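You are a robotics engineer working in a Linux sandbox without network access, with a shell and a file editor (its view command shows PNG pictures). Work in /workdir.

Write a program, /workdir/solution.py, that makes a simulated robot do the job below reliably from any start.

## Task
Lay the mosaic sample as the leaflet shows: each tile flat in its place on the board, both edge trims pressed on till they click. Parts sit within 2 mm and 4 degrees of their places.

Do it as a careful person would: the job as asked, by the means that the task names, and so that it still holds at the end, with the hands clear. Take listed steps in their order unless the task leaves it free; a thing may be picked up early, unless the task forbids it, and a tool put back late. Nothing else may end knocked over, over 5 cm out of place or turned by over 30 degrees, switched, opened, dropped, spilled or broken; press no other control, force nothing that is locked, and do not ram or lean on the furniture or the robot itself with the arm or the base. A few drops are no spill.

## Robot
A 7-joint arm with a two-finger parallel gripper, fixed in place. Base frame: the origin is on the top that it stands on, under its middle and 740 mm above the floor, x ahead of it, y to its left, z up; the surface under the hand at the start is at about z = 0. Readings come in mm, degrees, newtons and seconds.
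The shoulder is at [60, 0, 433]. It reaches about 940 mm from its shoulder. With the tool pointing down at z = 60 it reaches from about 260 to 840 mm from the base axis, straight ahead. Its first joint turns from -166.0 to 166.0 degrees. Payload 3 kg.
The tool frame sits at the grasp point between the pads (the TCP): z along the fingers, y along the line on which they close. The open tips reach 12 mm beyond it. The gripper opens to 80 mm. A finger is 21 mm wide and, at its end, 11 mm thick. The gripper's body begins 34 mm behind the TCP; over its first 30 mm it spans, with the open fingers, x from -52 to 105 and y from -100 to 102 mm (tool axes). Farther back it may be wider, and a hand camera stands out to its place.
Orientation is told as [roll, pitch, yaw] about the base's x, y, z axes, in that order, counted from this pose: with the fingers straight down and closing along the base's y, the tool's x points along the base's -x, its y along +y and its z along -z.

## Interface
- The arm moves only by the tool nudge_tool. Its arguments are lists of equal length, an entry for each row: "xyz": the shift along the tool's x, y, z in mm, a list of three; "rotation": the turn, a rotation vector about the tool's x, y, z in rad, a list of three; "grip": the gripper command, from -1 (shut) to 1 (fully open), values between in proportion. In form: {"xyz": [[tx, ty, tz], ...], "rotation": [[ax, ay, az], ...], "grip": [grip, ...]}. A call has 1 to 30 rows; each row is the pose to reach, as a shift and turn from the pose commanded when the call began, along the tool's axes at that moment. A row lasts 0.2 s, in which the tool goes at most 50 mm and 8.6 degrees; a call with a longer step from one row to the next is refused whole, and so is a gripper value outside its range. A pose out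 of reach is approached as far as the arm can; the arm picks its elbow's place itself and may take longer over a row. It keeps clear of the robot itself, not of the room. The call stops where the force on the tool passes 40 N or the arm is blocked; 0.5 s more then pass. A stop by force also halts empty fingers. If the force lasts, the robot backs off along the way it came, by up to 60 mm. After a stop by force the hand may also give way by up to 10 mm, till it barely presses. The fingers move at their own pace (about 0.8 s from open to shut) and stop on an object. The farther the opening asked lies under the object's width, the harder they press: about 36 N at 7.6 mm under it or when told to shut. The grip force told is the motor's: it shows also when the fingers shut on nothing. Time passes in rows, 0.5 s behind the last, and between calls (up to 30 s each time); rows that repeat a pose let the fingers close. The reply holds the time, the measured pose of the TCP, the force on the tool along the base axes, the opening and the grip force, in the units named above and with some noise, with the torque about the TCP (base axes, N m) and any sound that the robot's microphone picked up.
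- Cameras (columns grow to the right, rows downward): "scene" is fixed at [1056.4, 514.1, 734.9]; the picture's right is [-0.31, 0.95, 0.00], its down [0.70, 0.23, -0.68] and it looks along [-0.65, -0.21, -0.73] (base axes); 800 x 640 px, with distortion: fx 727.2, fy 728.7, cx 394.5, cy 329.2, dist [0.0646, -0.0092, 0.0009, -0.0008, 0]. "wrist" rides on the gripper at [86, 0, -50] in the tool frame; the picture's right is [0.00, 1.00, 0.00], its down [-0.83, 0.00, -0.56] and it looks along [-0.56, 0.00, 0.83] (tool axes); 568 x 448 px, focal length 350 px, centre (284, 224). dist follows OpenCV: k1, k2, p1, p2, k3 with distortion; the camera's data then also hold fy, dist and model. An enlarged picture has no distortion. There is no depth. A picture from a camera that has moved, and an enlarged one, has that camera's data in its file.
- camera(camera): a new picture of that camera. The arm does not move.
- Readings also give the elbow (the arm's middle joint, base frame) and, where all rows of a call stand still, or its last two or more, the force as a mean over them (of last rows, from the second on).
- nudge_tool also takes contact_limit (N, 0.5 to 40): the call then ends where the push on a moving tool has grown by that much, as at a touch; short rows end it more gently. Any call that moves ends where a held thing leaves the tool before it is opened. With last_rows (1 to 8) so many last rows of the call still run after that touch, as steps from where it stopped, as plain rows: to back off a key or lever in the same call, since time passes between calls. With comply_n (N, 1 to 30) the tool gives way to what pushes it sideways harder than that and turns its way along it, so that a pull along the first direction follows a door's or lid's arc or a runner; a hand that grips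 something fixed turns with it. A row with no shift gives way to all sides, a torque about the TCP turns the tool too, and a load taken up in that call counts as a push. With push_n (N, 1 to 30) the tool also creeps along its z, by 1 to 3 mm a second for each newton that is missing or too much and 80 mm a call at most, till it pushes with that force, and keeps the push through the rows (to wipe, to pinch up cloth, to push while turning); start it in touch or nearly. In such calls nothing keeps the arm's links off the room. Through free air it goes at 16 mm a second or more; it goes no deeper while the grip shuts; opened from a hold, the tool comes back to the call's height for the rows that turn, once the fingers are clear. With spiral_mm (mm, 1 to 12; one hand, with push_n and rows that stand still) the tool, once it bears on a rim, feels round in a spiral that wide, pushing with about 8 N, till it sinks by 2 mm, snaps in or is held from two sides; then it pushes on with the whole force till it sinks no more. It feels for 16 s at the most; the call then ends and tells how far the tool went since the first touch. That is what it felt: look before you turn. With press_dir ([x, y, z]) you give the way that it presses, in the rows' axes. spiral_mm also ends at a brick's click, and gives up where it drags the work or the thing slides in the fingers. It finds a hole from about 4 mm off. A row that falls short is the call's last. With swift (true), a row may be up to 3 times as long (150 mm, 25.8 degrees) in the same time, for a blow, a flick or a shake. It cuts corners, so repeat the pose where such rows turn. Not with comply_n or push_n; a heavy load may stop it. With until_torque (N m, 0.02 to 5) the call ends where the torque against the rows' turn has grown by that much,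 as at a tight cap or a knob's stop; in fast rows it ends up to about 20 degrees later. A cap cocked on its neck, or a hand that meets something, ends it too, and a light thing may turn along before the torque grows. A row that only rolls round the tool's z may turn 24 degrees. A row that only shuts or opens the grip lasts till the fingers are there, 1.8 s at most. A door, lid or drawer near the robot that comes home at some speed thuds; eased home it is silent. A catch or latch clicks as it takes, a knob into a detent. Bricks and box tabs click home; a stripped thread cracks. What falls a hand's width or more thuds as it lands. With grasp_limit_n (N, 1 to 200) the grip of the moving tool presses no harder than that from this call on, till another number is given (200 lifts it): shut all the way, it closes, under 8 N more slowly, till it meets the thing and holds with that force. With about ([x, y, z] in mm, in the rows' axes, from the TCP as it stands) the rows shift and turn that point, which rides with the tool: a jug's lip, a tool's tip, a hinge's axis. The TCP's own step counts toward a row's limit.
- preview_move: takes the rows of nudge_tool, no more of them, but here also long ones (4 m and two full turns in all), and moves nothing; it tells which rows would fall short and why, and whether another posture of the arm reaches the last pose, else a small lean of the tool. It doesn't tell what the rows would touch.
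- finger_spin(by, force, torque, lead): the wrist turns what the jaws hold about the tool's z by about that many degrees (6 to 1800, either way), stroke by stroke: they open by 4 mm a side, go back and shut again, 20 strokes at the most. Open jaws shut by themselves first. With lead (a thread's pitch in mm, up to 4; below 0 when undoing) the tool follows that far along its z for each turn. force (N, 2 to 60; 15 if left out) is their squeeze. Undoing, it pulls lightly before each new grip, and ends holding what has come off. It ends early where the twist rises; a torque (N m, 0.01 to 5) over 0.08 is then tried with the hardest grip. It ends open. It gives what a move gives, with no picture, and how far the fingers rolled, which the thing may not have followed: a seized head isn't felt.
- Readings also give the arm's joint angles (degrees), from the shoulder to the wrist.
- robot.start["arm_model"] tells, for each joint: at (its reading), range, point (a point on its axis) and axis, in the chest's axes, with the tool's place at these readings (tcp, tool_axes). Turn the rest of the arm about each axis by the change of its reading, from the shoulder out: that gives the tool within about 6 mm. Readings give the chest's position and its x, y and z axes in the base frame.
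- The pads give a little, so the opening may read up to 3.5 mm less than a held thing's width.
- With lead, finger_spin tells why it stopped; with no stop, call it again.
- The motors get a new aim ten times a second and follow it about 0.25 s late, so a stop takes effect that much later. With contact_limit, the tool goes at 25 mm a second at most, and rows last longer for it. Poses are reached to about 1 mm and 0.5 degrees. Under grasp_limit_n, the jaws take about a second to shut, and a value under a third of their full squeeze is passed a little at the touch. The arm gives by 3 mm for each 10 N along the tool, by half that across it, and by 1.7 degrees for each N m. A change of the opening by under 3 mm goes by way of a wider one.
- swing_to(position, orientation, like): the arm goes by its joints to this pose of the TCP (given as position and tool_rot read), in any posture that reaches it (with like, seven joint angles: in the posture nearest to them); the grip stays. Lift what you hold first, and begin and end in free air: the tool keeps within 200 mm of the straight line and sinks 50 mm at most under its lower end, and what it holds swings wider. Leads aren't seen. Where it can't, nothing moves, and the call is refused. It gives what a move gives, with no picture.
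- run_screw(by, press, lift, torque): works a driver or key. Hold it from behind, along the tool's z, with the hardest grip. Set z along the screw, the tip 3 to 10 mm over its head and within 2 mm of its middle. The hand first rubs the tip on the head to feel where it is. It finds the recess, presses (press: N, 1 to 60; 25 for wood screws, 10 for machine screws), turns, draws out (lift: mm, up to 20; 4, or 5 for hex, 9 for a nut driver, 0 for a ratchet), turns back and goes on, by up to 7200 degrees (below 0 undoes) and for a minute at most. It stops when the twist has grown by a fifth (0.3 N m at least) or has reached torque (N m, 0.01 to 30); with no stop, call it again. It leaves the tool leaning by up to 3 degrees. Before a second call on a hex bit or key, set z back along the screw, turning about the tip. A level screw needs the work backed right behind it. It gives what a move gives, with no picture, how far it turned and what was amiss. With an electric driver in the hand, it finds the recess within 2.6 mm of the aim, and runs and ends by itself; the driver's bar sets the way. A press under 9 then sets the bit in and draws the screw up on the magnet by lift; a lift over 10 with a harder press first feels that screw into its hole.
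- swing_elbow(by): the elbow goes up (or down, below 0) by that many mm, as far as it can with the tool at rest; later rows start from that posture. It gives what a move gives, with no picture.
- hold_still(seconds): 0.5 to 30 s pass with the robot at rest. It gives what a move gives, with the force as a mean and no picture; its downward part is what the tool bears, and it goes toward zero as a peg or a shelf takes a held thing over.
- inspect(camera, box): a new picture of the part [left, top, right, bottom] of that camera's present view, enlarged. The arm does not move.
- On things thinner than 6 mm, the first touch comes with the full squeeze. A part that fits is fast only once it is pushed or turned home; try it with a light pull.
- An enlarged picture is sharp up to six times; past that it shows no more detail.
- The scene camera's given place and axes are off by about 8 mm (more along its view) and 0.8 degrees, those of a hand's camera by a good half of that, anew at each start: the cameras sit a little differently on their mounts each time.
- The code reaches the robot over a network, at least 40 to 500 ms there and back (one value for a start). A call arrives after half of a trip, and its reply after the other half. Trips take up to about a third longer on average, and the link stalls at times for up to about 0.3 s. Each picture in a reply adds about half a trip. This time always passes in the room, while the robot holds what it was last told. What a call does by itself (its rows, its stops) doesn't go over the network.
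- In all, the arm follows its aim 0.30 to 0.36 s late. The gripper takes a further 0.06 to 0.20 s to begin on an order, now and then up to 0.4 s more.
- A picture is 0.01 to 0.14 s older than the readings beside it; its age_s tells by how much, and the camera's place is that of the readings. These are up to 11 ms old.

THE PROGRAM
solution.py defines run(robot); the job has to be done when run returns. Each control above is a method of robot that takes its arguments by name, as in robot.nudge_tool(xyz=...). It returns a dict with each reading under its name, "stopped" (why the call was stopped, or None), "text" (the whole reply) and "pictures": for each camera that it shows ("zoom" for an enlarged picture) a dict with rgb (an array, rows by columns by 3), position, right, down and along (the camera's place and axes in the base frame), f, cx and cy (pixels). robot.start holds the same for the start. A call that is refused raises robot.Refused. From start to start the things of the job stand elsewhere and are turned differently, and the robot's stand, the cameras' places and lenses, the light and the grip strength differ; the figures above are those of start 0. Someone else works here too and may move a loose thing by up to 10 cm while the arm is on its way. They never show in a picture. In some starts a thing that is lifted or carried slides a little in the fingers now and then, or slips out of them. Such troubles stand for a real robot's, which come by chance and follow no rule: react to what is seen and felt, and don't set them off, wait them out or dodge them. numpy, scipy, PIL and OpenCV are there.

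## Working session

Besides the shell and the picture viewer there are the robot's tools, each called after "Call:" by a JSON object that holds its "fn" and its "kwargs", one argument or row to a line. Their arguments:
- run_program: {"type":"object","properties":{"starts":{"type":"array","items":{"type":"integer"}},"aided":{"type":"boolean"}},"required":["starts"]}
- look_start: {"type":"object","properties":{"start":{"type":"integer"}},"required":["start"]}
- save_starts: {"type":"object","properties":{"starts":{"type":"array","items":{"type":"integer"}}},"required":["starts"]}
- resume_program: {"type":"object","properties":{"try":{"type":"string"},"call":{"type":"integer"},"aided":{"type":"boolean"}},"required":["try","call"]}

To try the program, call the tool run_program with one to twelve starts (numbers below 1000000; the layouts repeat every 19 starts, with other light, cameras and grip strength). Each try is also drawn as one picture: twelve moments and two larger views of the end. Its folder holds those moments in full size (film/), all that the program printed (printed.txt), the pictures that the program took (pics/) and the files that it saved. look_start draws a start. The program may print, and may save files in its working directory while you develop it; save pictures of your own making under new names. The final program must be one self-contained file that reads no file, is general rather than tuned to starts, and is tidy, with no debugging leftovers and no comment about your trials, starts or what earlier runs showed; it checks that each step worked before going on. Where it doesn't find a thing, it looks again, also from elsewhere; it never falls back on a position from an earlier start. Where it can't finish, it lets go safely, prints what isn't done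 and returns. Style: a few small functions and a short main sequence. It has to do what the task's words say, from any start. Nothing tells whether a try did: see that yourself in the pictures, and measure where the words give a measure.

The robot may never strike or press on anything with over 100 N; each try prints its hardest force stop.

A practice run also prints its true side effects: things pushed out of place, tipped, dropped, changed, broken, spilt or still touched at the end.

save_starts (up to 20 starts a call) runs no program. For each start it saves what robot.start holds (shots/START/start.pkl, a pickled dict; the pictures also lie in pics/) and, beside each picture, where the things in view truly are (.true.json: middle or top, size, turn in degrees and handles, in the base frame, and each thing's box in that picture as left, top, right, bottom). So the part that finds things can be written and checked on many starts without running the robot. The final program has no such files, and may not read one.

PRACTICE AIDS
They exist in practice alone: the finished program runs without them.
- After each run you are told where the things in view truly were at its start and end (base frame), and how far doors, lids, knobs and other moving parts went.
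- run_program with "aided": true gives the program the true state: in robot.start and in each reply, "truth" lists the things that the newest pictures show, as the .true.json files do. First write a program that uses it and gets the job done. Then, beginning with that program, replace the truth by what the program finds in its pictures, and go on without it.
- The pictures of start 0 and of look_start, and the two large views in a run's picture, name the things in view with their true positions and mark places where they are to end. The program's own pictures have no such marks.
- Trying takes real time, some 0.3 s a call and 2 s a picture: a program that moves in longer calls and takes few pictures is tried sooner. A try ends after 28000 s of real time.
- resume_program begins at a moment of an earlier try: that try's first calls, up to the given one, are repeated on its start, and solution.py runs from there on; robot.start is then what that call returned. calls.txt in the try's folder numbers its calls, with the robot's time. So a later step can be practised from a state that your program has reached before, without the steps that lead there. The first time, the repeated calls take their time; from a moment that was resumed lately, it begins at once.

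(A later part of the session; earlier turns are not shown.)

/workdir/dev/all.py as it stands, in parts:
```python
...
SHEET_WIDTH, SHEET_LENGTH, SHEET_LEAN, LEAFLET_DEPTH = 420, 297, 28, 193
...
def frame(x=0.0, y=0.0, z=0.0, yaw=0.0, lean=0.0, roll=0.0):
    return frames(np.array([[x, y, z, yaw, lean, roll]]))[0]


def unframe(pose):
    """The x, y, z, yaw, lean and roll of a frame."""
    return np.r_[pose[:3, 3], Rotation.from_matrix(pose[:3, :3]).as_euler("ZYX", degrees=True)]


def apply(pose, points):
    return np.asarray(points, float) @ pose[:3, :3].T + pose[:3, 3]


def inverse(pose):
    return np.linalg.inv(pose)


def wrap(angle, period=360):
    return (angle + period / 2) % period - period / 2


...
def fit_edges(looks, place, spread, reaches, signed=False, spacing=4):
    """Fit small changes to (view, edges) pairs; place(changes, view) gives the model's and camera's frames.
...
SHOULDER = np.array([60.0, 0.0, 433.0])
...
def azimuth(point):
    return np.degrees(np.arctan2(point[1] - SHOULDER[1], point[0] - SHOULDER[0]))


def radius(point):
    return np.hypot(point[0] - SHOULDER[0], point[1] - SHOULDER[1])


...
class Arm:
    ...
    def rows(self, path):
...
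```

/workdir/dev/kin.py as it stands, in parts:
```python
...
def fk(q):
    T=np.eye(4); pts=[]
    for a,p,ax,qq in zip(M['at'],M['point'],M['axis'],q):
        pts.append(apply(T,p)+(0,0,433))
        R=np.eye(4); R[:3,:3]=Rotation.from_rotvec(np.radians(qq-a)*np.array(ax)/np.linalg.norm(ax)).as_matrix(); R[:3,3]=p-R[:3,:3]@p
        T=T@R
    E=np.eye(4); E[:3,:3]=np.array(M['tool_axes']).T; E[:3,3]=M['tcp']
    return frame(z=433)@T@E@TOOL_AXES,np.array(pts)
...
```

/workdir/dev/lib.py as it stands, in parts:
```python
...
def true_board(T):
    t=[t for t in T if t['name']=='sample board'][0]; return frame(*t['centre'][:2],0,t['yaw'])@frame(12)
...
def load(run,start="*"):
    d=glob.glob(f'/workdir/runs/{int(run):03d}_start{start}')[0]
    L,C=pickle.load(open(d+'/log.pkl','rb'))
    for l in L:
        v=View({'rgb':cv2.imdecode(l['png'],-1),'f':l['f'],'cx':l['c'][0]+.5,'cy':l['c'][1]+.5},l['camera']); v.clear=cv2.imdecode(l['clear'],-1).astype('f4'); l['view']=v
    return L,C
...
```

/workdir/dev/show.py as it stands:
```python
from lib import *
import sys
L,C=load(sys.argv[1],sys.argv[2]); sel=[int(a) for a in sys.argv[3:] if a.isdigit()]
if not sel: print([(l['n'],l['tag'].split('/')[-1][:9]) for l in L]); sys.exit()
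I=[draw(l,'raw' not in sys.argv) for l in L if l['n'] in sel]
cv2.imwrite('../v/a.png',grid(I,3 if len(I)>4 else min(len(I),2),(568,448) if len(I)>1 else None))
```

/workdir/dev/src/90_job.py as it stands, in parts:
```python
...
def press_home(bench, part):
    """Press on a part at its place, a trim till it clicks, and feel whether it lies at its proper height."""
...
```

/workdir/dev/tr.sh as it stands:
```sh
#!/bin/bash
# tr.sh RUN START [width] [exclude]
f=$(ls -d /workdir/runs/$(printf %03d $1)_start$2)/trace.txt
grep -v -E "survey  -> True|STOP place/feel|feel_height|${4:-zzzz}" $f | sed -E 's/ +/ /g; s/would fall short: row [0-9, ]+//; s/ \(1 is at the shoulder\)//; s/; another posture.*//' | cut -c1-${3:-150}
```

```bash
cd /workdir/dev; cat > an.sh <<'E'
#!/bin/bash
# only the unusual lines of a trace
f=$(ls -d /workdir/runs/$(printf %03d $1)_start$2)/trace.txt
grep -v -E "survey  -> True|feel_height|=====|sight .*-> True|measure_hold  -> True|pick .*-> True|board_in_place  -> True|press_home.*-> True|find_fixtures|measure_leaflet  -> True|missing \(\)|${4:-zzzz}" $f | sed -E 's/ +/ /g; s/would fall short: row [0-9, ]+//; s/ \(1 is at the shoulder\)//; s/; another pos.*//' | cut -c1-${3:-150}
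E
chmod +x an.sh; ./an.sh 18 8 | head -40; for s in 1 2 12 13 15; do echo == $s; ./an.sh 18 $s 150 preview | head -40; done
```

```text
 32 38 measure_board 1 -> True ([-0.02 -2.22 -0. 1.95 2.99 6.08 0.29 -0.24 -0.37] 0.99 8 4) [4.1]
 39 56 preview row 19, 20, 21 (row 19: the arm would meet the robot's body; short by 7.0 mm and 0.0 degrees; no clear posture
 40 56 preview row 23, 24, 25 (row 23: the arm would meet the robot's body; short by 13.0 mm and 0.0 degrees; no clear postur
 41 56 preview row 26, 27, 28 (row 26: the arm would meet the robot's body; short by 9.0 mm and 0.0 degrees; no clear posture
 42 56 preview row 16, 17 (row 16: the arm would meet the robot's body; short by 13.0 mm and 0.0 degrees; no clear posture re
 43 56 preview row 21, 22, 23 (row 21: the arm would meet the robot's body; short by 9.0 mm and 0.0 degrees; no clear posture
 43 56 go [178.01 157.07 90. 231.9 0. ] -> False 
 52 86 pick white long tile G[186.2 156.2 17.4 176.8 -20. ] o67.9352447854375 -> False 
 53 86 preview row 5, 6, 7, 8, 9, 10, 11, 12, 13, 14, 15, 16, 17 (row 5: joint 5, 6 at its end; short 
 54 86 preview row 6, 7, 8, 9, 10, 11, 12, 13, 14, 15, 16, 17, 18, 19, 20 (row 6: joint 5, 6 at its end (1 is at the shoulder
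 55 86 preview row 5, 6, 7, 8, 9, 10, 11, 12, 20, 21, 22 (row 5: joint 5, 6 at its end; short by 12.0 
 56 86 preview row 6, 7, 8, 9, 10, 11, 12, 13, 14, 15, 24, 25, 26, 27 (row 6: joint 5, 6 at its end; s
 57 86 preview row 5, 6, 7, 8, 9, 10, 11, 12, 13, 14, 15, 16, 17, 18, 19 (row 5: joint 5, 6 at its end
 57 86 go [487.73 142.55 200. 141.9 0. ] -> False 
 57 86 change_on_board white long tile -> None 
 63 91 fit_freely white long tile [171.2 147. 10. 39. 0. 0. ] -> [173.1 147.2 12.6 38.3 -0.8 3.1] (0.64 1) 
 63 91 find_dropped white long tile -> None 
 69 132 pick white long tile G[190.1 157.1 19.2 195.9 -20. ] o44.34085988334234 -> False 
 70 132 preview row 4, 5, 6, 7, 8, 9, 10, 11 (row 4: joint 5, 6 at its end; short by 13.0 mm and 1.0 de
 71 132 preview row 5, 6, 7, 8, 9, 10, 11, 12, 13 (row 5: joint 5, 6 at its end; short by 18.0 mm and 0
 72 132 preview row 5, 6, 7, 8, 9, 10, 11, 12, 13, 14, 15 (row 5: joint 5, 6 at its end; short by 28.0 
 73 132 preview row 5, 6, 7, 8, 9, 10, 11, 12, 13, 14, 15, 16, 17, 18 (row 5: joint 5, 6 at its end; sh
 74 132 preview row 5, 6, 13, 14, 15, 16, 17, 18 (row 5: joint 5, 6 at its end; short by 28.0 mm and 0.
 74 132 go [370.07 417.07 58. 195.88 -20. ] -> False 
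 75 132 preview row 4, 5, 6, 7, 8, 9, 10, 11, 12 (row 4: joint 5, 6 at its end; short by 11.0 mm and 0.
 76 132 preview row 5, 6, 7, 8, 9, 10, 11, 12, 13, 14 (row 5: joint 5, 6 at its end; short by 18.0 mm a
 77 132 preview row 5, 6, 7, 8, 9, 10, 11, 12, 13, 14, 15 (row 5: joint 5, 6 at its end; short by 28.0 
 78 132 preview row 5, 6, 7, 8, 9, 10, 11, 12, 13, 14, 15, 16, 17, 18 (row 5: joint 5, 6 at its end; sh
 79 132 preview row 5, 6, 12, 13, 14, 15, 16, 17, 18 (row 5: joint 5, 6 at its end; short by 28.0 mm an
 79 132 go [390.07 437.07 58. 195.88 -20. ] -> False 
 80 132 preview row 4, 5, 6, 7, 8, 9, 10, 11, 12 (row 4: joint 5, 6 at its end; short by 19.0 mm and 0.
 81 132 preview row 5, 6, 7, 8, 9, 10, 11, 12, 13, 14 (row 5: joint 5, 6 at its end; short by 22.0 mm a
 82 132 preview row 5, 6, 7, 8, 9, 10, 11, 12, 13, 14, 15 (row 5: joint 5, 6 at its end; short by 28.0 
 83 132 preview row 5, 6, 7, 8, 9, 10, 11, 12, 13, 14, 15, 16, 17, 18 (row 5: joint 5, 6 at its end; sh
 84 132 preview row 5, 6, 12, 13, 14, 15, 16, 17, 18 (row 5: joint 5, 6 at its end; short by 28.0 mm an
 84 132 go [410.07 437.07 58. 195.88 -20. ] -> False 
 85 132 preview row 4, 5, 6, 7, 8, 9, 10, 11, 12 (row 4: joint 5, 6 at its end; short by 25.0 mm and 0.
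 86 132 preview row 5, 6, 7, 8, 9, 10, 11, 12, 13, 14 (row 5: joint 5, 6 at its end; short by 31.0 mm a
 87 132 preview row 5, 6, 7, 8, 9, 10, 11, 12, 13, 14, 15, 16 (row 5: joint 5, 6 at its end; short by 2
 88 132 preview row 5, 6, 7, 8, 9, 10, 11, 12, 13, 14, 15, 16, 17, 18, 19 (row 5: joint 5, 6 at its end
== 1
 31 42 measure_board 1 -> True ([ 0.37 -0.28 0.29 2.35 -0.61 0.5 -0.22 0.06 0.19] 0.99 8 4) [4.6]
 276 414 pick blue small tile G[342.5 -4.7 14.5 72.4 0. ] o42.169132042006545 -> False 
 281 424 set_down -> None 
 330 487 go [274.46 -45.05 39.5 -44.19 0. ] -> False 
 335 487 go [274.46 -45.05 39.5 45.81 0. ] -> False 
 340 487 go [274.46 -45.05 39.5 135.81 0. ] -> False 
 345 487 go [274.46 -45.05 39.5 -44.19 0. ] -> False 
 350 487 go [274.46 -45.05 39.5 45.81 0. ] -> False 
 355 487 go [274.46 -45.05 39.5 135.81 0. ] -> False 
 360 487 go [274.46 -45.05 38.5 135.81 0. ] -> False 
 365 487 go [274.46 -45.05 38.5 -44.19 0. ] -> False 
 370 487 go [274.46 -45.05 38.5 45.81 0. ] -> False 
 375 487 go [274.46 -45.05 38.5 143.31 0. ] -> False 
 380 487 go [274.46 -45.05 38.5 -51.69 0. ] -> False 
 385 487 go [274.46 -45.05 38.5 -36.69 0. ] -> False 
 390 487 go [274.46 -45.05 38.5 38.31 0. ] -> False 
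 395 487 go [274.46 -45.05 38.5 53.31 0. ] -> False 
 400 487 go [274.46 -45.05 38.5 128.31 0. ] -> False 
 405 487 go [270.51 -41.22 38.5 135.81 0. ] -> False 
 410 487 go [278.4 -48.88 38.5 -44.19 0. ] -> False 
 415 487 go [275.27 -44.21 38.5 45.81 0. ] -> False 
 420 487 go [278.4 -48.88 38.5 135.81 0. ] -> False 
 425 487 go [270.51 -41.22 38.5 -44.19 0. ] -> False 
 430 487 go [273.64 -45.89 38.5 45.81 0. ] -> False 
 435 487 go [274.46 -45.05 40.42 135.81 12. ] -> False 
 441 520 pick black long tile G[274.5 -45.1 16.4 -44.2 12. ] o37.0 -> False 
 446 530 set_down -> None 
== 2
 30 41 measure_board 1 -> True ([-0.86 -1.52 -0.11 -1.28 2.87 -4.13 -0. 0.02 0. ] 0.98 8 4) [4.6]
 34 51 swing (-21.20 -4.00 21.20 141.50 -12.80 42.30 -84.90)
 35 52 noted 10 missing (blue long tile gold edge trim)
 38 64 noted 7 missing (gold edge trim)
 39 64 noted 10 missing (gold edge trim)
 44 64 go [282.22 -44.04 300. -93.69 0. ] -> False 
 104 173 sight blue large tile -> False [4.1]
 118 206 pick blue large tile G[ 844.8 -112. 16.4 20.7 -12. ] o67.03846543858938 -> False 
 123 217 set_down -> None 
 300 492 pick grey long tile G[ 807.9 -257.7 16.4 179.9 12. ] o63.00000000000001 -> False 
 305 503 set_down -> None 
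== 12
 29 38 measure_board 1 -> True ([ 1.33 0.28 -0.13 2.1 1.15 0.74 -0.31 -0.84 0.18] 0.97 8 4) [4.9]
 33 52 noted 11 missing (gold edge trim)
 167 253 pick black small tile G[ 483.8 -73.1 18.3 -112.2 34. ] o39.418584287042094 -> False 
 172 262 set_down -> None 
 379 549 pick blue long tile G[ 833.7 -295. 18.3 139.4 34. ] o45.05535654496799 -> False 
 384 558 set_down -> None 
== 13
 30 44 measure_board 1 -> True ([ 2.39 0.98 -0.5 -1.14 1.34 3.71 0.09 0.4 0.39] 0.92 8 4) 
 50 100 pick white long tile G[748.7 358.5 16.4 171.1 12. ] o63.00000000000001 -> False 
 55 110 set_down -> None 
 286 461 go [ 52.88 275.9 38.5 278.77 0. ] -> False 
 291 461 go [ 51.34 281.18 38.5 286.27 0. ] -> False 
 297 477 pick grey long tile G[ 52.9 275.9 16.4 286.3 -12. ] o37.0 -> False 
 302 487 set_down -> None 
 572 918 shove gold edge trim -> True 
== 15
 32 37 measure_board 1 -> True ([ 1.1 -0.44 1.24 -2.39 4.56 3.69 -0.9 0.21 0.14] 0.74 8 4) [4.6]
 37 52 noted 10 missing (white large tile gold edge trim)
 41 64 swing (-11.50 -50.20 46.30 173.70 42.80 54.50 -29.50)
 42 65 noted 8 missing (white large tile)
 43 65 noted 10 missing (white large tile)
 48 78 noted 3 missing (white large tile)
 49 78 noted 10 missing (white large tile)
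 54 78 go [222.86 147.24 300. 185.35 0. ] -> False 
 59 78 go [204.86 195.78 300. 215.35 0. ] -> False 
 64 78 go [305.07 54.5 300. 155.35 0. ] -> False 
 68 90 noted 5 missing (white large tile)
 69 90 noted 10 missing (white large tile)
 72 96 noted 6 missing (white large tile)
 73 96 noted 8 missing (white large tile)
 136 180 swing (94.20 -0.50 -55.60 163.50 -2.10 16.80 37.10)
 190 255 swing (93.30 -0.50 -54.80 163.40 -1.20 16.80 36.30)
 309 418 STOP pick the held thing left the tool (233.50 154.40 57.30) (0.10 -0.30 -0.30) 0.10
 309 420 pick grey long tile G[232.6 153.6 14.5 212.5 0. ] o40.87327580536834 -> False 
 315 432 change_on_board grey long tile -> None 0.17 
 329 459 fit_freely grey long tile [232.8 149.6 10. 16.2 0. 0. ] -> [233.1 149.4 9.8 16.6 0. -1.5] (0.54 3) [4.1]
 329 459 find_dropped grey long tile -> None [5.0]
 571 768 STOP place the force on the tool changed by as much (401.80 277.40 40.40) (-0.10 0.10 0.20) 13.60
 588 795 press_home gold edge trim -> False ((6.00 6.20 5.90) ) 
 591 797 change_on_board gold edge trim -> [392.4 278.5 28. 3. 0. 0. ] 0.54 
 601 811 fit_freely gold edge trim [392.4 278.5 28. 3. 0. 0. ] -> [387.5 277. 31.9 3.6 0.2 -8.8] (0.43 3) 
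 601 811 find_dropped gold edge trim -> None [4.6]
 607 826 pick gold edge trim G[387.5 277. 39.8 3.6 0. ] o28.0 -> False 
 610 828 STOP set_down the force on the tool changed by as much (387.70 337.60 17.90) (-0.60 -0.80 0.40) 13.60
 612 836 set_down -> None 
 669 913 shove gold edge trim -> True 
 723 983 swing (61.30 -0.60 -22.80 163.50 0.10 17.00 34.80)
```

```bash
cd /workdir/dev; grep preview ../runs/018_start1/trace.txt | sed -E 's/ +/ /g; s/would fall short: //; s/ \(1 is at the shoulder\)//' | cut -c1-130 | sed -n '1,16p'; ./tr.sh 18 15 200 preview | sed -n '1,3p;20,26p'; python3 - <<'E'
from kin import *
for s in (1,2,12,13,15,8):
    L,C=pickle.load(open(f'/workdir/runs/018_start{s}/log.pkl','rb')); Lf=L[-1]['leaflet']; rows=[]
    for n,tag,r in C:
        H,P=fk(r['joint angles']); az=azimuth(r['position']); e=P[3]
        rows.append((n,(frame(yaw=-az)[:3,:3]@(e-SHOULDER))[1],LEAFLET_DEPTH+30-apply(inverse(Lf),e)[1],r['joint angles'][2]))
    R=np.array(rows); print(s,'elbow off pct',np.percentile(R[:,1],[0,5,50,95,100]).round(),'min wall',R[R[:,2].argmin()].round())
L,C=load(18,15)
for l in L[:12]:
    t=[t for t in l['truth'] if t['name']=='sample board']
    print(l['n'],l['tag'],t and (t[0]['centre'],t[0]['yaw']))
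E
```

```text
 326 487 preview row 3, 4, 5 (row 3: the arm would meet the robot's body; short by 10.0 mm and 0.0 degrees; another posture of 
 327 487 preview row 5, 6, 7 (row 5: the arm would meet the robot's body; short by 11.0 mm and 0.0 degrees; another posture of 
 328 487 preview row 13, 14, 15 (row 13: the arm would meet the robot's body; short by 9.0 mm and 0.0 degrees; another posture 
 329 487 preview row 18, 19, 20 (row 18: the arm would meet the robot's body; short by 6.0 mm and 0.0 degrees; another posture 
 330 487 preview row 14, 15, 16 (row 14: the arm would meet the robot's body; short by 9.0 mm and 0.0 degrees; another posture 
 331 487 preview row 15, 16, 17 (row 15: the arm would meet the robot's body; short by 9.0 mm and 0.0 degrees; another posture 
 332 487 preview row 18, 19, 20 (row 18: the arm would meet the robot's body; short by 6.0 mm and 0.0 degrees; another posture 
 333 487 preview row 25, 26, 27 (row 25: the arm would meet the robot's body; short by 8.0 mm and 0.0 degrees; another posture 
 334 487 preview row 16, 17 (row 16: the arm would meet the robot's body; short by 9.0 mm and 0.0 degrees; another posture of t
 335 487 preview row 26, 27, 28 (row 26: the arm would meet the robot's body; short by 8.0 mm and 0.0 degrees; another posture 
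 336 487 preview row 27, 28, 29 (row 27: the arm would meet the robot's body; short by 7.0 mm and 0.0 degrees; another posture 
 337 487 preview row 16, 17 (row 16: the arm would meet the robot's body; short by 8.0 mm and 0.0 degrees; another posture of t
 338 487 preview row 19, 20 (row 19: the arm would meet the robot's body; short by 9.0 mm and 0.0 degrees; another posture of t
 339 487 preview row 24 (row 24: joint 6 at its end; short by 25.0 mm and 0.0 degrees; another posture o
 340 487 preview row 19, 20 (row 19: the arm would meet the robot's body; short by 9.0 mm and 0.0 degrees; another posture of t
 341 487 preview row 3, 4, 5 (row 3: the arm would meet the robot's body; short by 10.0 mm and 0.0 degrees; another posture of 
 2 1 find_fixtures -> 
 32 37 measure_board 1 -> True ([ 1.1 -0.44 1.24 -2.39 4.56 3.69 -0.9 0.21 0.14] 0.74 8 4) [4.6]
 37 52 measure_leaflet -> True 
 87 120 sight white long tile -> True (1.00 True [ 0.42 -0.14 0.27] [663.1 381.6 10. 51.4 0. 0. ]) 
 107 145 measure_hold -> True (0.46 0.45) 
 108 147 pick white long tile G[663.1 381.6 15.5 51.4 0. ] o37 -> True 
 111 150 board_in_place -> True ([0.05 0.02 0.04] [0.05 0.06 0.06] 0.85) 
 132 176 press_home white long tile -> True ((-0.10) ) 
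 136 180 swing (94.20 -0.50 -55.60 163.50 -2.10 16.80 37.10)
 137 182 ===== 1 blue large tile [182.4 220. 10. 54. 0. 0. ]
1 elbow off pct [-231. -187.   -8.   38.   63.] min wall [274.  63. 217. -23.]
2 elbow off pct [-129.  -40.    5.   74.   76.] min wall [  46. -129.  226.  -38.]
12 elbow off pct [-194. -111.    1.   88.   92.] min wall [ 35. -24. 157. -10.]
13 elbow off pct [-87. -76.  -4.  73. 166.] min wall [ 33.  55. 114.  16.]
15 elbow off pct [-158.  -77.    6.  108.  189.] min wall [ 67.   2. 187.   1.]
8 elbow off pct [-160. -146.  -36.   12.   15.] min wall [440.  15. 300. -34.]
2 find_fixtures ([449.0, 294.0, 11.0], -177.0)
7 measure_board ([449.0, 294.0, 11.0], -177.0)
10 measure_board ([405.0, 235.0, 11.0], -178.0)
13 measure_board ([400.0, 230.0, 11.0], -177.0)
18 measure_board ([400.0, 230.0, 11.0], -177.0)
21 measure_board ([400.0, 230.0, 11.0], -177.0)
24 measure_board ([400.0, 230.0, 11.0], -177.0)
27 measure_board ([400.0, 230.0, 11.0], -177.0)
32 measure_board ([400.0, 230.0, 11.0], -177.0)
37 measure_leaflet ([400.0, 230.0, 11.0], -177.0)
42 survey ([400.0, 230.0, 11.0], -177.0)
43 survey ([400.0, 230.0, 11.0], -177.0)
```

```bash
cd /workdir/dev; python3 - <<'E'
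from kin import *
for run,s in ((15,1),(18,1),(18,12),(18,13),(18,15)):
    L,C=pickle.load(open(f'/workdir/runs/{run:03d}_start{s}/log.pkl','rb')); Lf=L[-1]['leaflet']; prev=0; print('==',run,s)
    for n,tag,r in C:
        H,P=fk(r['joint angles']); az=azimuth(r['position']); e=P[3]; off=(frame(yaw=-az)[:3,:3]@(e-SHOULDER))[1]; w=LEAFLET_DEPTH+30-apply(inverse(Lf),e)[1]
        if (run==18 and abs(off)>100 and abs(off-prev)>35) or (run==15 and n in (330,369,419,469,485,489)): print(n,tag[-22:],'r%.0f z%.0f rel%.0f lean %.0f'%(radius(r['position']),r['position'][2],wrap(r['tool_rot'][2]-az),r['tool_rot'][1]),'off %.0f<-%.0f wall %.0f'%(off,prev,w),np.round(r['joint angles']))
        prev=off
E
./tr.sh 18 15 200 preview | grep -A6 "===== 10"
```

```text
== 15 1
330 sight/go r264 z169 rel13 lean -0 off 188<-188 wall 61 [-77. -31.  97. 171.  82.  31. -67.]
369 find_dropped/sight/go r307 z169 rel33 lean -0 off 243<-227 wall 34 [-97. -44. 101. 164.  85.  43. -87.]
419 find_dropped/sight/go r273 z170 rel19 lean 0 off 213<-218 wall 40 [-82. -37.  98. 169.  83.  37. -73.]
469 find_dropped/sight/go r281 z169 rel19 lean -0 off 231<-218 wall 29 [-87. -41.  99. 168.  85.  40. -73.]
485 go r299 z58 rel65 lean -0 off 221<-185 wall 52 [-118.  -45.  139.  152.  107.   29. -140.]
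489 pick r297 z38 rel66 lean -0 off 224<-235 wall 56 [-122.  -48.  143.  150.  112.   29. -145.]
== 18 1
197 sight/go r215 z91 rel177 lean 0 off -127<-19 wall 433 [-112.   26.   22.  162. -124.   12.  -78.]
200 go r218 z40 rel176 lean 0 off -174<--127 wall 476 [-114.   40.   23.  156. -132.   20.  -73.]
210 place/carry/go r454 z60 rel33 lean -0 off -231<--160 wall 538 [-98.  57.  49. 132. -86.  40.  22.]
== 18 12
163 go r430 z43 rel-103 lean 34 off -187<--13 wall 403 [-61.  50.  40. 138.  41.   7.  40.]
177 sight/go r458 z90 rel112 lean 0 off -128<--79 wall 359 [-54.  37.  31. 136. -60.  21. -69.]
== 18 13
325 place/carry/go r473 z57 rel-47 lean 0 off 136<-28 wall 418 [ 83.  44. -28. 130.  65.  22.   0.]
568 shove/go r329 z38 rel-95 lean -20 off 165<--0 wall 371 [ 59.  42. -23. 154.  23.  -4.  98.]
== 18 15
39 survey/go r273 z300 rel-0 lean -0 off 171<-64 wall 340 [-12. -51.  47. 174.  44.  55. -30.]
193 sight/go r548 z88 rel-95 lean 0 off 144<--3 wall 449 [ 63.  48. -36. 119.  56.  32.  58.]
229 sight/go r209 z88 rel-70 lean 0 off 133<-22 wall 394 [ 61.  27. -23. 163. 126.  12. -30.]
235 go r233 z40 rel-89 lean 0 off 143<-105 wall 437 [ 61.  38. -17. 153. 132.  14. -18.]
317 find_dropped/sight/go r234 z89 rel51 lean -0 off -101<-41 wall 271 [   8.   26.   13.  159. -124.    7.   51.]
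323 _dropped/fit_freely/go r366 z119 rel164 lean 0 off -137<--82 wall 201 [ -20.   28.   40.  152.  -72.   19. -112.]
332 sight/go r229 z91 rel155 lean -0 off -100<-13 wall 266 [   7.   25.   13.  159. -124.    7.  -53.]
335 go r229 z40 rel156 lean -0 off -141<--100 wall 253 [   2.   38.   17.  153. -133.   14.  -47.]
665 shove/go r395 z39 rel-84 lean -20 off 189<-24 wall 425 [ 53.  47. -26. 144.  44.   1.  69.]
 542 734 ===== 10 gold edge trim [196.9 334.2 11. 4.4 0. 0. ]
 550 742 sight gold edge trim -> True (0.91 True [ 4.51 0.14 -0.73] [ 222.7 396.9 11. -177.9 0. 0. ]) 
 557 752 measure_hold -> True (1.49 0.43) 
 558 754 pick gold edge trim G[236.6 397.4 18. 182.1 0. ] o28 -> True 
 561 757 board_in_place -> True ([0.28 0.16 0.23] [0.08 0.05 0.06] 1.00) 
 571 768 STOP place the force on the tool changed by as much (401.80 277.40 40.40) (-0.10 0.10 0.20) 13.60
 588 795 press_home gold edge trim -> False ((6.00 6.20 5.90) ) 
```

```bash
cd /workdir/dev; python3 show.py 18 15 2 42 48 68 72 73; python3 - <<'E'
from lib import *
L,C=load(18,15)
V=[l for l in L if l['tag']=='measure_board']
B=L[12]['board']; print(unframe(B), unframe(true_board(L[12]['truth'])))
for sel in (V,V[2:]):
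    c,e,s=fit_edges([(l['view'],board_edges) for l in sel],lambda c,v:(B@frame(c[0],c[1],0,c[2]),v.camera@frame(*c[3:])),np.r_[20,20,5,np.repeat([5,.6],3)],(12,8,4,2,1.2,1.2),signed=True); print(c,e,s)
for l in L:
    if l['n'] in (550,557,561,572): print(l['n'],l['tag'],[(t['centre'],t['yaw']) for t in l['truth'] if 'trim' in t['name']],unframe(l['hand']), None if l['in_hand'] is None else unframe(l['hand']@l['in_hand']), unframe(l['board']@frame(0,-47.5)))
E
```

```text
[ 387.86  228.96    0.   -176.45    0.      0.  ] [ 388.02  229.37    0.   -177.      0.      0.  ]
[-0.    0.    0.   -2.39  4.56  3.69 -0.9   0.21  0.14] [0.06 0.06 0.05 0.07 0.04 0.04 0.05 0.02 0.01] 0.7447537473233404
[ 0.01 -0.01 -0.01 -2.4   4.54  3.7  -0.89  0.21  0.14] [0.06 0.06 0.05 0.07 0.04 0.04 0.05 0.02 0.01] 0.9686956521739131
550 sight [([222.0, 397.0, 6.0], -178.0), ([456.0, 51.0, 6.0], 176.0)] [ 268.7  398.9  169.3 -177.9    0.2    0.1] [268.4  398.88 164.1    2.1   -0.2   -0.1 ] [ 384.92  276.36    0.   -176.45    0.      0.  ]
557 pick/measure_hold [([222.0, 396.0, 6.0], -178.0), ([456.0, 51.0, 6.0], 176.0)] [ 237.3  396.9   18.3 -177.9    0.2    0. ] [ 222.67  396.36   11.   -177.9     0.2     0.  ] [ 384.92  276.36    0.   -176.45    0.      0.  ]
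561 place/carry/board_in_place [([386.0, 277.0, 46.0], -177.0), ([456.0, 51.0, 6.0], 176.0)] [ 400.7  278.2   59.2 -176.5    0.2    0. ] [ 384.61  277.22   51.89 -176.5     0.2     0.  ] [ 384.92  276.36    0.   -176.45    0.      0.  ]
572 place/held [([387.0, 277.0, 28.0], -177.0), ([456.0, 51.0, 6.0], 176.0)] [ 401.8  277.4   40.4 -176.5    0.2    0. ] [ 385.71  276.42   33.09 -176.5     0.2     0.  ] [ 384.92  276.36    0.   -176.45    0.      0.  ]
```

View /workdir/v/a.png

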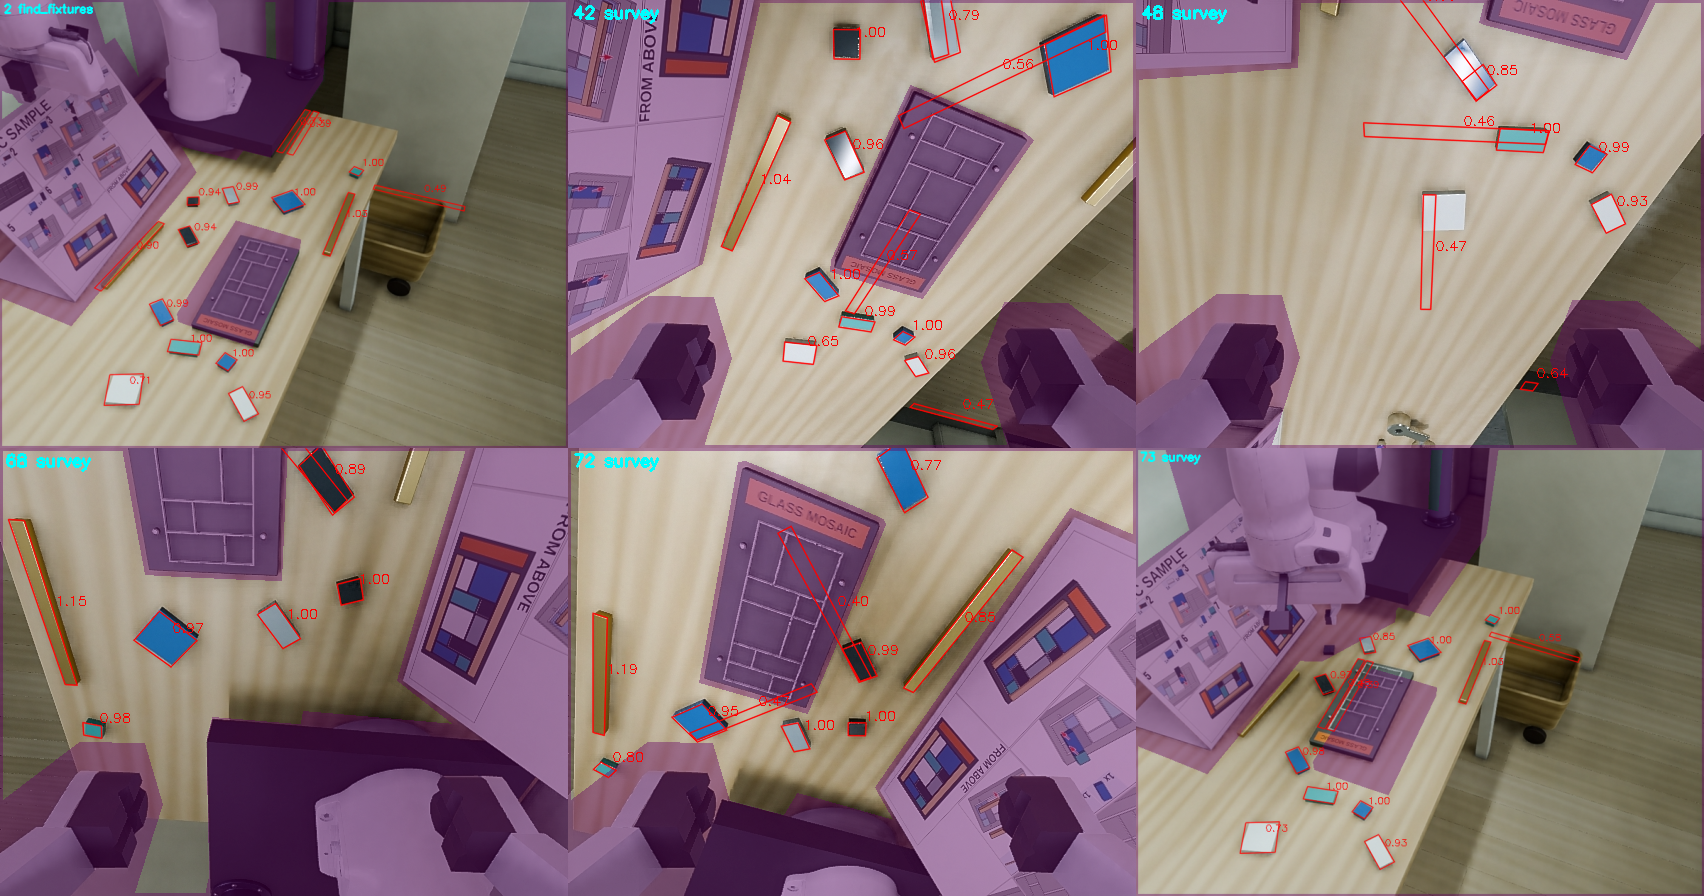

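```bash
cd /workdir/dev; wc -l src/*.py; cat src/10_kit.py src/20_geo.py src/30_view.py src/40_pattern.py
```

```text
   46 src/10_kit.py
   59 src/20_geo.py
   50 src/30_view.py
   60 src/40_pattern.py
  106 src/50_edges.py
   41 src/55_outline.py
  131 src/60_parts.py
  158 src/70_arm.py
  181 src/80_bench.py
  221 src/85_look.py
  330 src/90_job.py
 1383 total
"""Lay the mosaic sample: ten tiles into their pockets, then both edge trims onto their studs.

Lengths are in mm and angles in degrees. A frame is a 4 x 4 matrix. The hand's frame sits at the
grasp point with z up, y along the closing line and x pointing away from the hand camera.
"""
import copy
import itertools
from dataclasses import dataclass

import cv2
import numpy as np
from scipy.ndimage import gaussian_filter1d, map_coordinates
from scipy.optimize import least_squares, linear_sum_assignment, minimize
from scipy.spatial import Delaunay
from scipy.spatial.transform import Rotation

# ---------------------------------------------------------------- the kit

LARGE, LONG, SMALL, TRIM = (49, 49, 10), (49, 23, 10), (23, 23, 10), (184, 14, 11)
TILES = [LARGE, LONG, SMALL]
NAMES = {LARGE: "large tile", LONG: "long tile", SMALL: "small tile", TRIM: "edge trim"}

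# The leaflet's steps in their order: colour, size and (x, y, yaw) from the middle of the grid.
STEPS = [
    ("white", LONG, (-65, -26, 0)), ("blue", LARGE, (-65, 13, 0)),
    ("teal", LONG, (-26, -13, 90)), ("black", SMALL, (-26, 26, 0)),
    ("white", LARGE, (13, -13, 0)), ("grey", LONG, (13, 26, 0)),
    ("blue", SMALL, (52, -26, 0)), ("black", LONG, (52, 13, 90)),
    ("blue", LONG, (78, -13, 90)), ("teal", SMALL, (78, 26, 0)),
    ("gold", TRIM, (0, -47.5, 0)), ("gold", TRIM, (0, 47.5, 0)),
]

# Log brightness, red and blue tint of each colour, against the wood of the table.
COLOURS = {"blue": (-0.33, -0.9, 0.58), "teal": (0.02, -0.9, 0.2), "white": (0.25, -0.13, 0.2),
           "grey": (-0.03, -0.18, 0.23), "black": (-1.0, -0.25, 0.27), "gold": (-0.14, 0.03, -0.32)}

BOARD_TOP = 16.0
BOARD_SIZE, BOARD_MIDDLE = (228, 124, BOARD_TOP), np.array([-12, 0.65, BOARD_TOP])
LABEL = ((-121, -54), (-101, 54))
RIBS = [((-91, -39), (91, -39)), ((-91, 39), (91, 39)), ((-91, -13), (-39, -13)),
        ((-39, 13), (39, 13)), ((39, -13), (65, -13)), ((65, 13), (91, 13))]
RIBS += [((x, -39), (x, 39)) for x in (-91, -39, -13, 39, 65, 91)]
GRID_SIZE, STUD_SIZE, STUD_X, STUD_Y = (184, 80, 4.2), (7, 7, 6), 65, 47.5

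# The leaflet's frame sits in the middle of its lower edge, with y pointing behind it.
SHEET_WIDTH, SHEET_LENGTH, SHEET_LEAN, LEAFLET_DEPTH = 420, 297, 28, 193


# ---------------------------------------------------------------- geometry

def frames(rows):
    """Many frames at once, from rows of x, y, z, yaw, lean and roll."""
    out = np.tile(np.eye(4), (len(rows), 1, 1))
    out[:, :3, :3] = Rotation.from_euler("ZYX", rows[:, 3:], degrees=True).as_matrix()
    out[:, :3, 3] = rows[:, :3]
    return out


def frame(x=0.0, y=0.0, z=0.0, yaw=0.0, lean=0.0, roll=0.0):
    return frames(np.array([[x, y, z, yaw, lean, roll]]))[0]


def unframe(pose):
    """The x, y, z, yaw, lean and roll of a frame."""
    return np.r_[pose[:3, 3], Rotation.from_matrix(pose[:3, :3]).as_euler("ZYX", degrees=True)]


def apply(pose, points):
    return np.asarray(points, float) @ pose[:3, :3].T + pose[:3, 3]


def inverse(pose):
    return np.linalg.inv(pose)


def wrap(angle, period=360):
    return (angle + period / 2) % period - period / 2


def lattice(low, high, step=1e9):
    """Points that fill a box, at most a step apart; by default only its corners."""
    axes = [np.linspace(a, b, int(np.ceil((b - a) / step)) + 1) for a, b in zip(low, high)]
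    return np.stack(np.meshgrid(*axes, indexing="ij"), -1).reshape(-1, len(axes))


def bounds(size, margin=0.0):
    """The box of a part in its own frame, which sits in the middle of its top face."""
    x, y, z = size
    return np.array([-x / 2, -y / 2, -z]) - margin, np.array([x / 2, y / 2, 0]) + margin


def box_distance(points, low, high):
    outside = np.maximum(np.subtract(low, points), np.subtract(points, high))
    return np.linalg.norm(outside.clip(0), axis=-1) + outside.max(-1).clip(max=0)


def on_sheet(points):
    """Points given along and up the leaflet's face, in the leaflet's frame."""
    along, up = np.asarray(points, float).T
    lean = np.radians(SHEET_LEAN)
    return np.c_[along, up * np.sin(lean), 2 + up * np.cos(lean)]


def ramp(value, zero, one):
    return np.clip((value - zero) / (one - zero), 0, 1)


# ---------------------------------------------------------------- pictures

def camera_frame(picture):
    out = np.eye(4)
    axes = np.array([picture["right"], picture["down"], picture["along"]], float).T
    out[:3, :3] = Rotation.from_matrix(axes).as_matrix()
    out[:3, 3] = picture["position"]
    return out


class View:
    """An undistorted picture, its camera's frame and a mask of the pixels worth looking at."""

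    def __init__(self, picture, camera):
        self.rgb = np.ascontiguousarray(picture["rgb"], np.float32)
        self.focal, self.centre = picture["f"], np.array([picture["cx"], picture["cy"]]) - 0.5
        self.camera = camera
        self.clear = np.zeros(self.rgb.shape[:2], np.float32)
        self.clear[3:-3, 3:-3] = 1

    def project(self, points, camera=None):
        local = apply(inverse(self.camera if camera is None else camera), points)
        return local[..., :2] / local[..., 2:].clip(1) * self.focal + self.centre

    def point_at(self, pixel, height):
        ray = self.camera[:3, :3] @ np.r_[(pixel - self.centre) / self.focal, 1]
        return self.camera[:3, 3] + ray * (height - self.camera[2, 3]) / min(ray[2], -1e-3)

    def hide(self, points, mask=None):
        """Strike the outline of a convex body from the mask."""
        points = points[apply(inverse(self.camera), points)[:, 2] > 8]
        if len(points) > 2:
            outline = cv2.convexHull(self.project(points).round().astype(np.int32))
            cv2.fillConvexPoly(self.clear if mask is None else mask, outline, 0)


def sample(image, pixels):
    """The image's values at an array of pixels; zero outside it."""
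    flat = np.asarray(pixels, np.float32).reshape(-1, 2)
    rows = np.r_[flat, np.zeros((-len(flat) % 1024, 2), np.float32)].reshape(-1, 1024, 2)
    values = cv2.remap(image, rows, None, cv2.INTER_LINEAR).reshape(-1, *image.shape[2:])
    return values[:len(flat)].reshape(*np.shape(pixels)[:-1], *image.shape[2:])


def tints(rgb):
    """Log brightness, and how much redder and bluer than green the pixels are."""
    red, green, blue = np.moveaxis(np.log(rgb + 8), -1, 0)
    return np.stack([green, red - green, blue - green], -1)


# ---------------------------------------------------------------- finding the board and the leaflet

WOOD, PAPER, DARK = (0, 0.14, -0.28), (0.3, 0, -0.03), (-0.55, -0.03, -0.1)
ORANGE, BLUE = (-0.2, 0.5, -0.75), (-0.45, -0.55, 0.35)


def make_pattern(patches, anchors, step, place=np.array):
    """Points with the tints expected there, and the middles of the orange patches among them."""
    groups = [(place(lattice(low, high, step)), tint) for low, high, tint in patches]
    return (np.concatenate([points for points, _ in groups]),
            np.concatenate([[tint] * len(points) for points, tint in groups]), place(anchors))


BOARD_PATTERN = make_pattern(
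    [((-118, -50, 16), (-104, 50, 16), ORANGE), ((-96, -58, 16), (98, -45, 16), DARK),
     ((-96, 45, 16), (98, 58, 16), DARK), ((97, -40, 16), (97, 40, 16), DARK),
     ((-96, -40, 16), (-96, 40, 16), DARK), ((-143, -60, 6), (-143, 60, 6), WOOD),
     ((119, -60, 6), (119, 60, 6), WOOD), ((-120, -79, 6), (100, -79, 6), WOOD),
     ((-120, 79, 6), (100, 79, 6), WOOD)], [(-111, 0, 16)], 8)

LEAFLET_PATTERN = make_pattern(
    [((44, 18), (50, 74), ORANGE), ((62, 45), (81, 64), BLUE), ((146, 29), (152, 48), BLUE),
     ((-154, 55), (-150, 72), ORANGE), ((-135, 63), (-119, 72), BLUE), ((132, 50), (136, 66), DARK),
     ((-170, 213), (-130, 227), DARK), ((120, 110), (200, 170), PAPER), ((-25, 10), (30, 75), PAPER),
     ((174, 10), (202, 85), PAPER), ((-202, 10), (-176, 85), PAPER), ((-200, 4), (200, 4), PAPER),
     ((-200, -14), (200, -14), WOOD)], [(47, 46), (-152, 64)], 10, on_sheet)


def find_pattern(view, pattern):
    """The frame in which a pattern with an orange patch matches the picture, or None."""
    points, expected, anchors = pattern
    tint = tints(cv2.GaussianBlur(view.rgb, (0, 0), 1.2))

    def mismatch(spot):
        pixels = view.project(apply(frame(spot[0], spot[1], 0, spot[2]), points))
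        seen = sample(view.clear, pixels) > 0.99
        if seen.mean() < 0.6:
            return 1.0
        found, wanted = sample(tint, pixels[seen]), expected[seen]
        found, wanted = found - found.mean(0), wanted - wanted.mean(0)
        return 1 - (found * wanted).sum() / (np.linalg.norm(found) * np.linalg.norm(wanted) + 1e-6)

    redness = (tint[..., 1] - np.percentile(tint[..., 1], 75) - 0.12).clip(0) * view.clear
    _, blobs, _, middles = cv2.connectedComponentsWithStats(
        cv2.dilate((redness > 0).astype(np.uint8), np.ones((5, 5), np.uint8)))
    spots = []
    for blob in 1 + np.argsort(-np.bincount(blobs.ravel(), redness.ravel() ** 2)[1:])[:8]:
        for anchor, yaw in itertools.product(anchors, range(0, 360, 4)):
            origin = view.point_at(middles[blob], anchor[2]) - apply(frame(yaw=yaw), anchor)
            spots.append((origin[0], origin[1], yaw))
    fits = [minimize(mismatch, spot, method="Nelder-Mead",
                     options={"initial_simplex": spot + np.eye(4, 3) * (8, 8, 3), "xatol": 0.3})
            for spot in sorted(spots, key=mismatch)[:4]]
    best = min(fits, key=lambda fit: fit.fun, default=None)
    view.dbg = None if best is None else best.fun
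    if best is None or best.fun > 0.3:
        return None
    return frame(best.x[0], best.x[1], 0, best.x[2])
```

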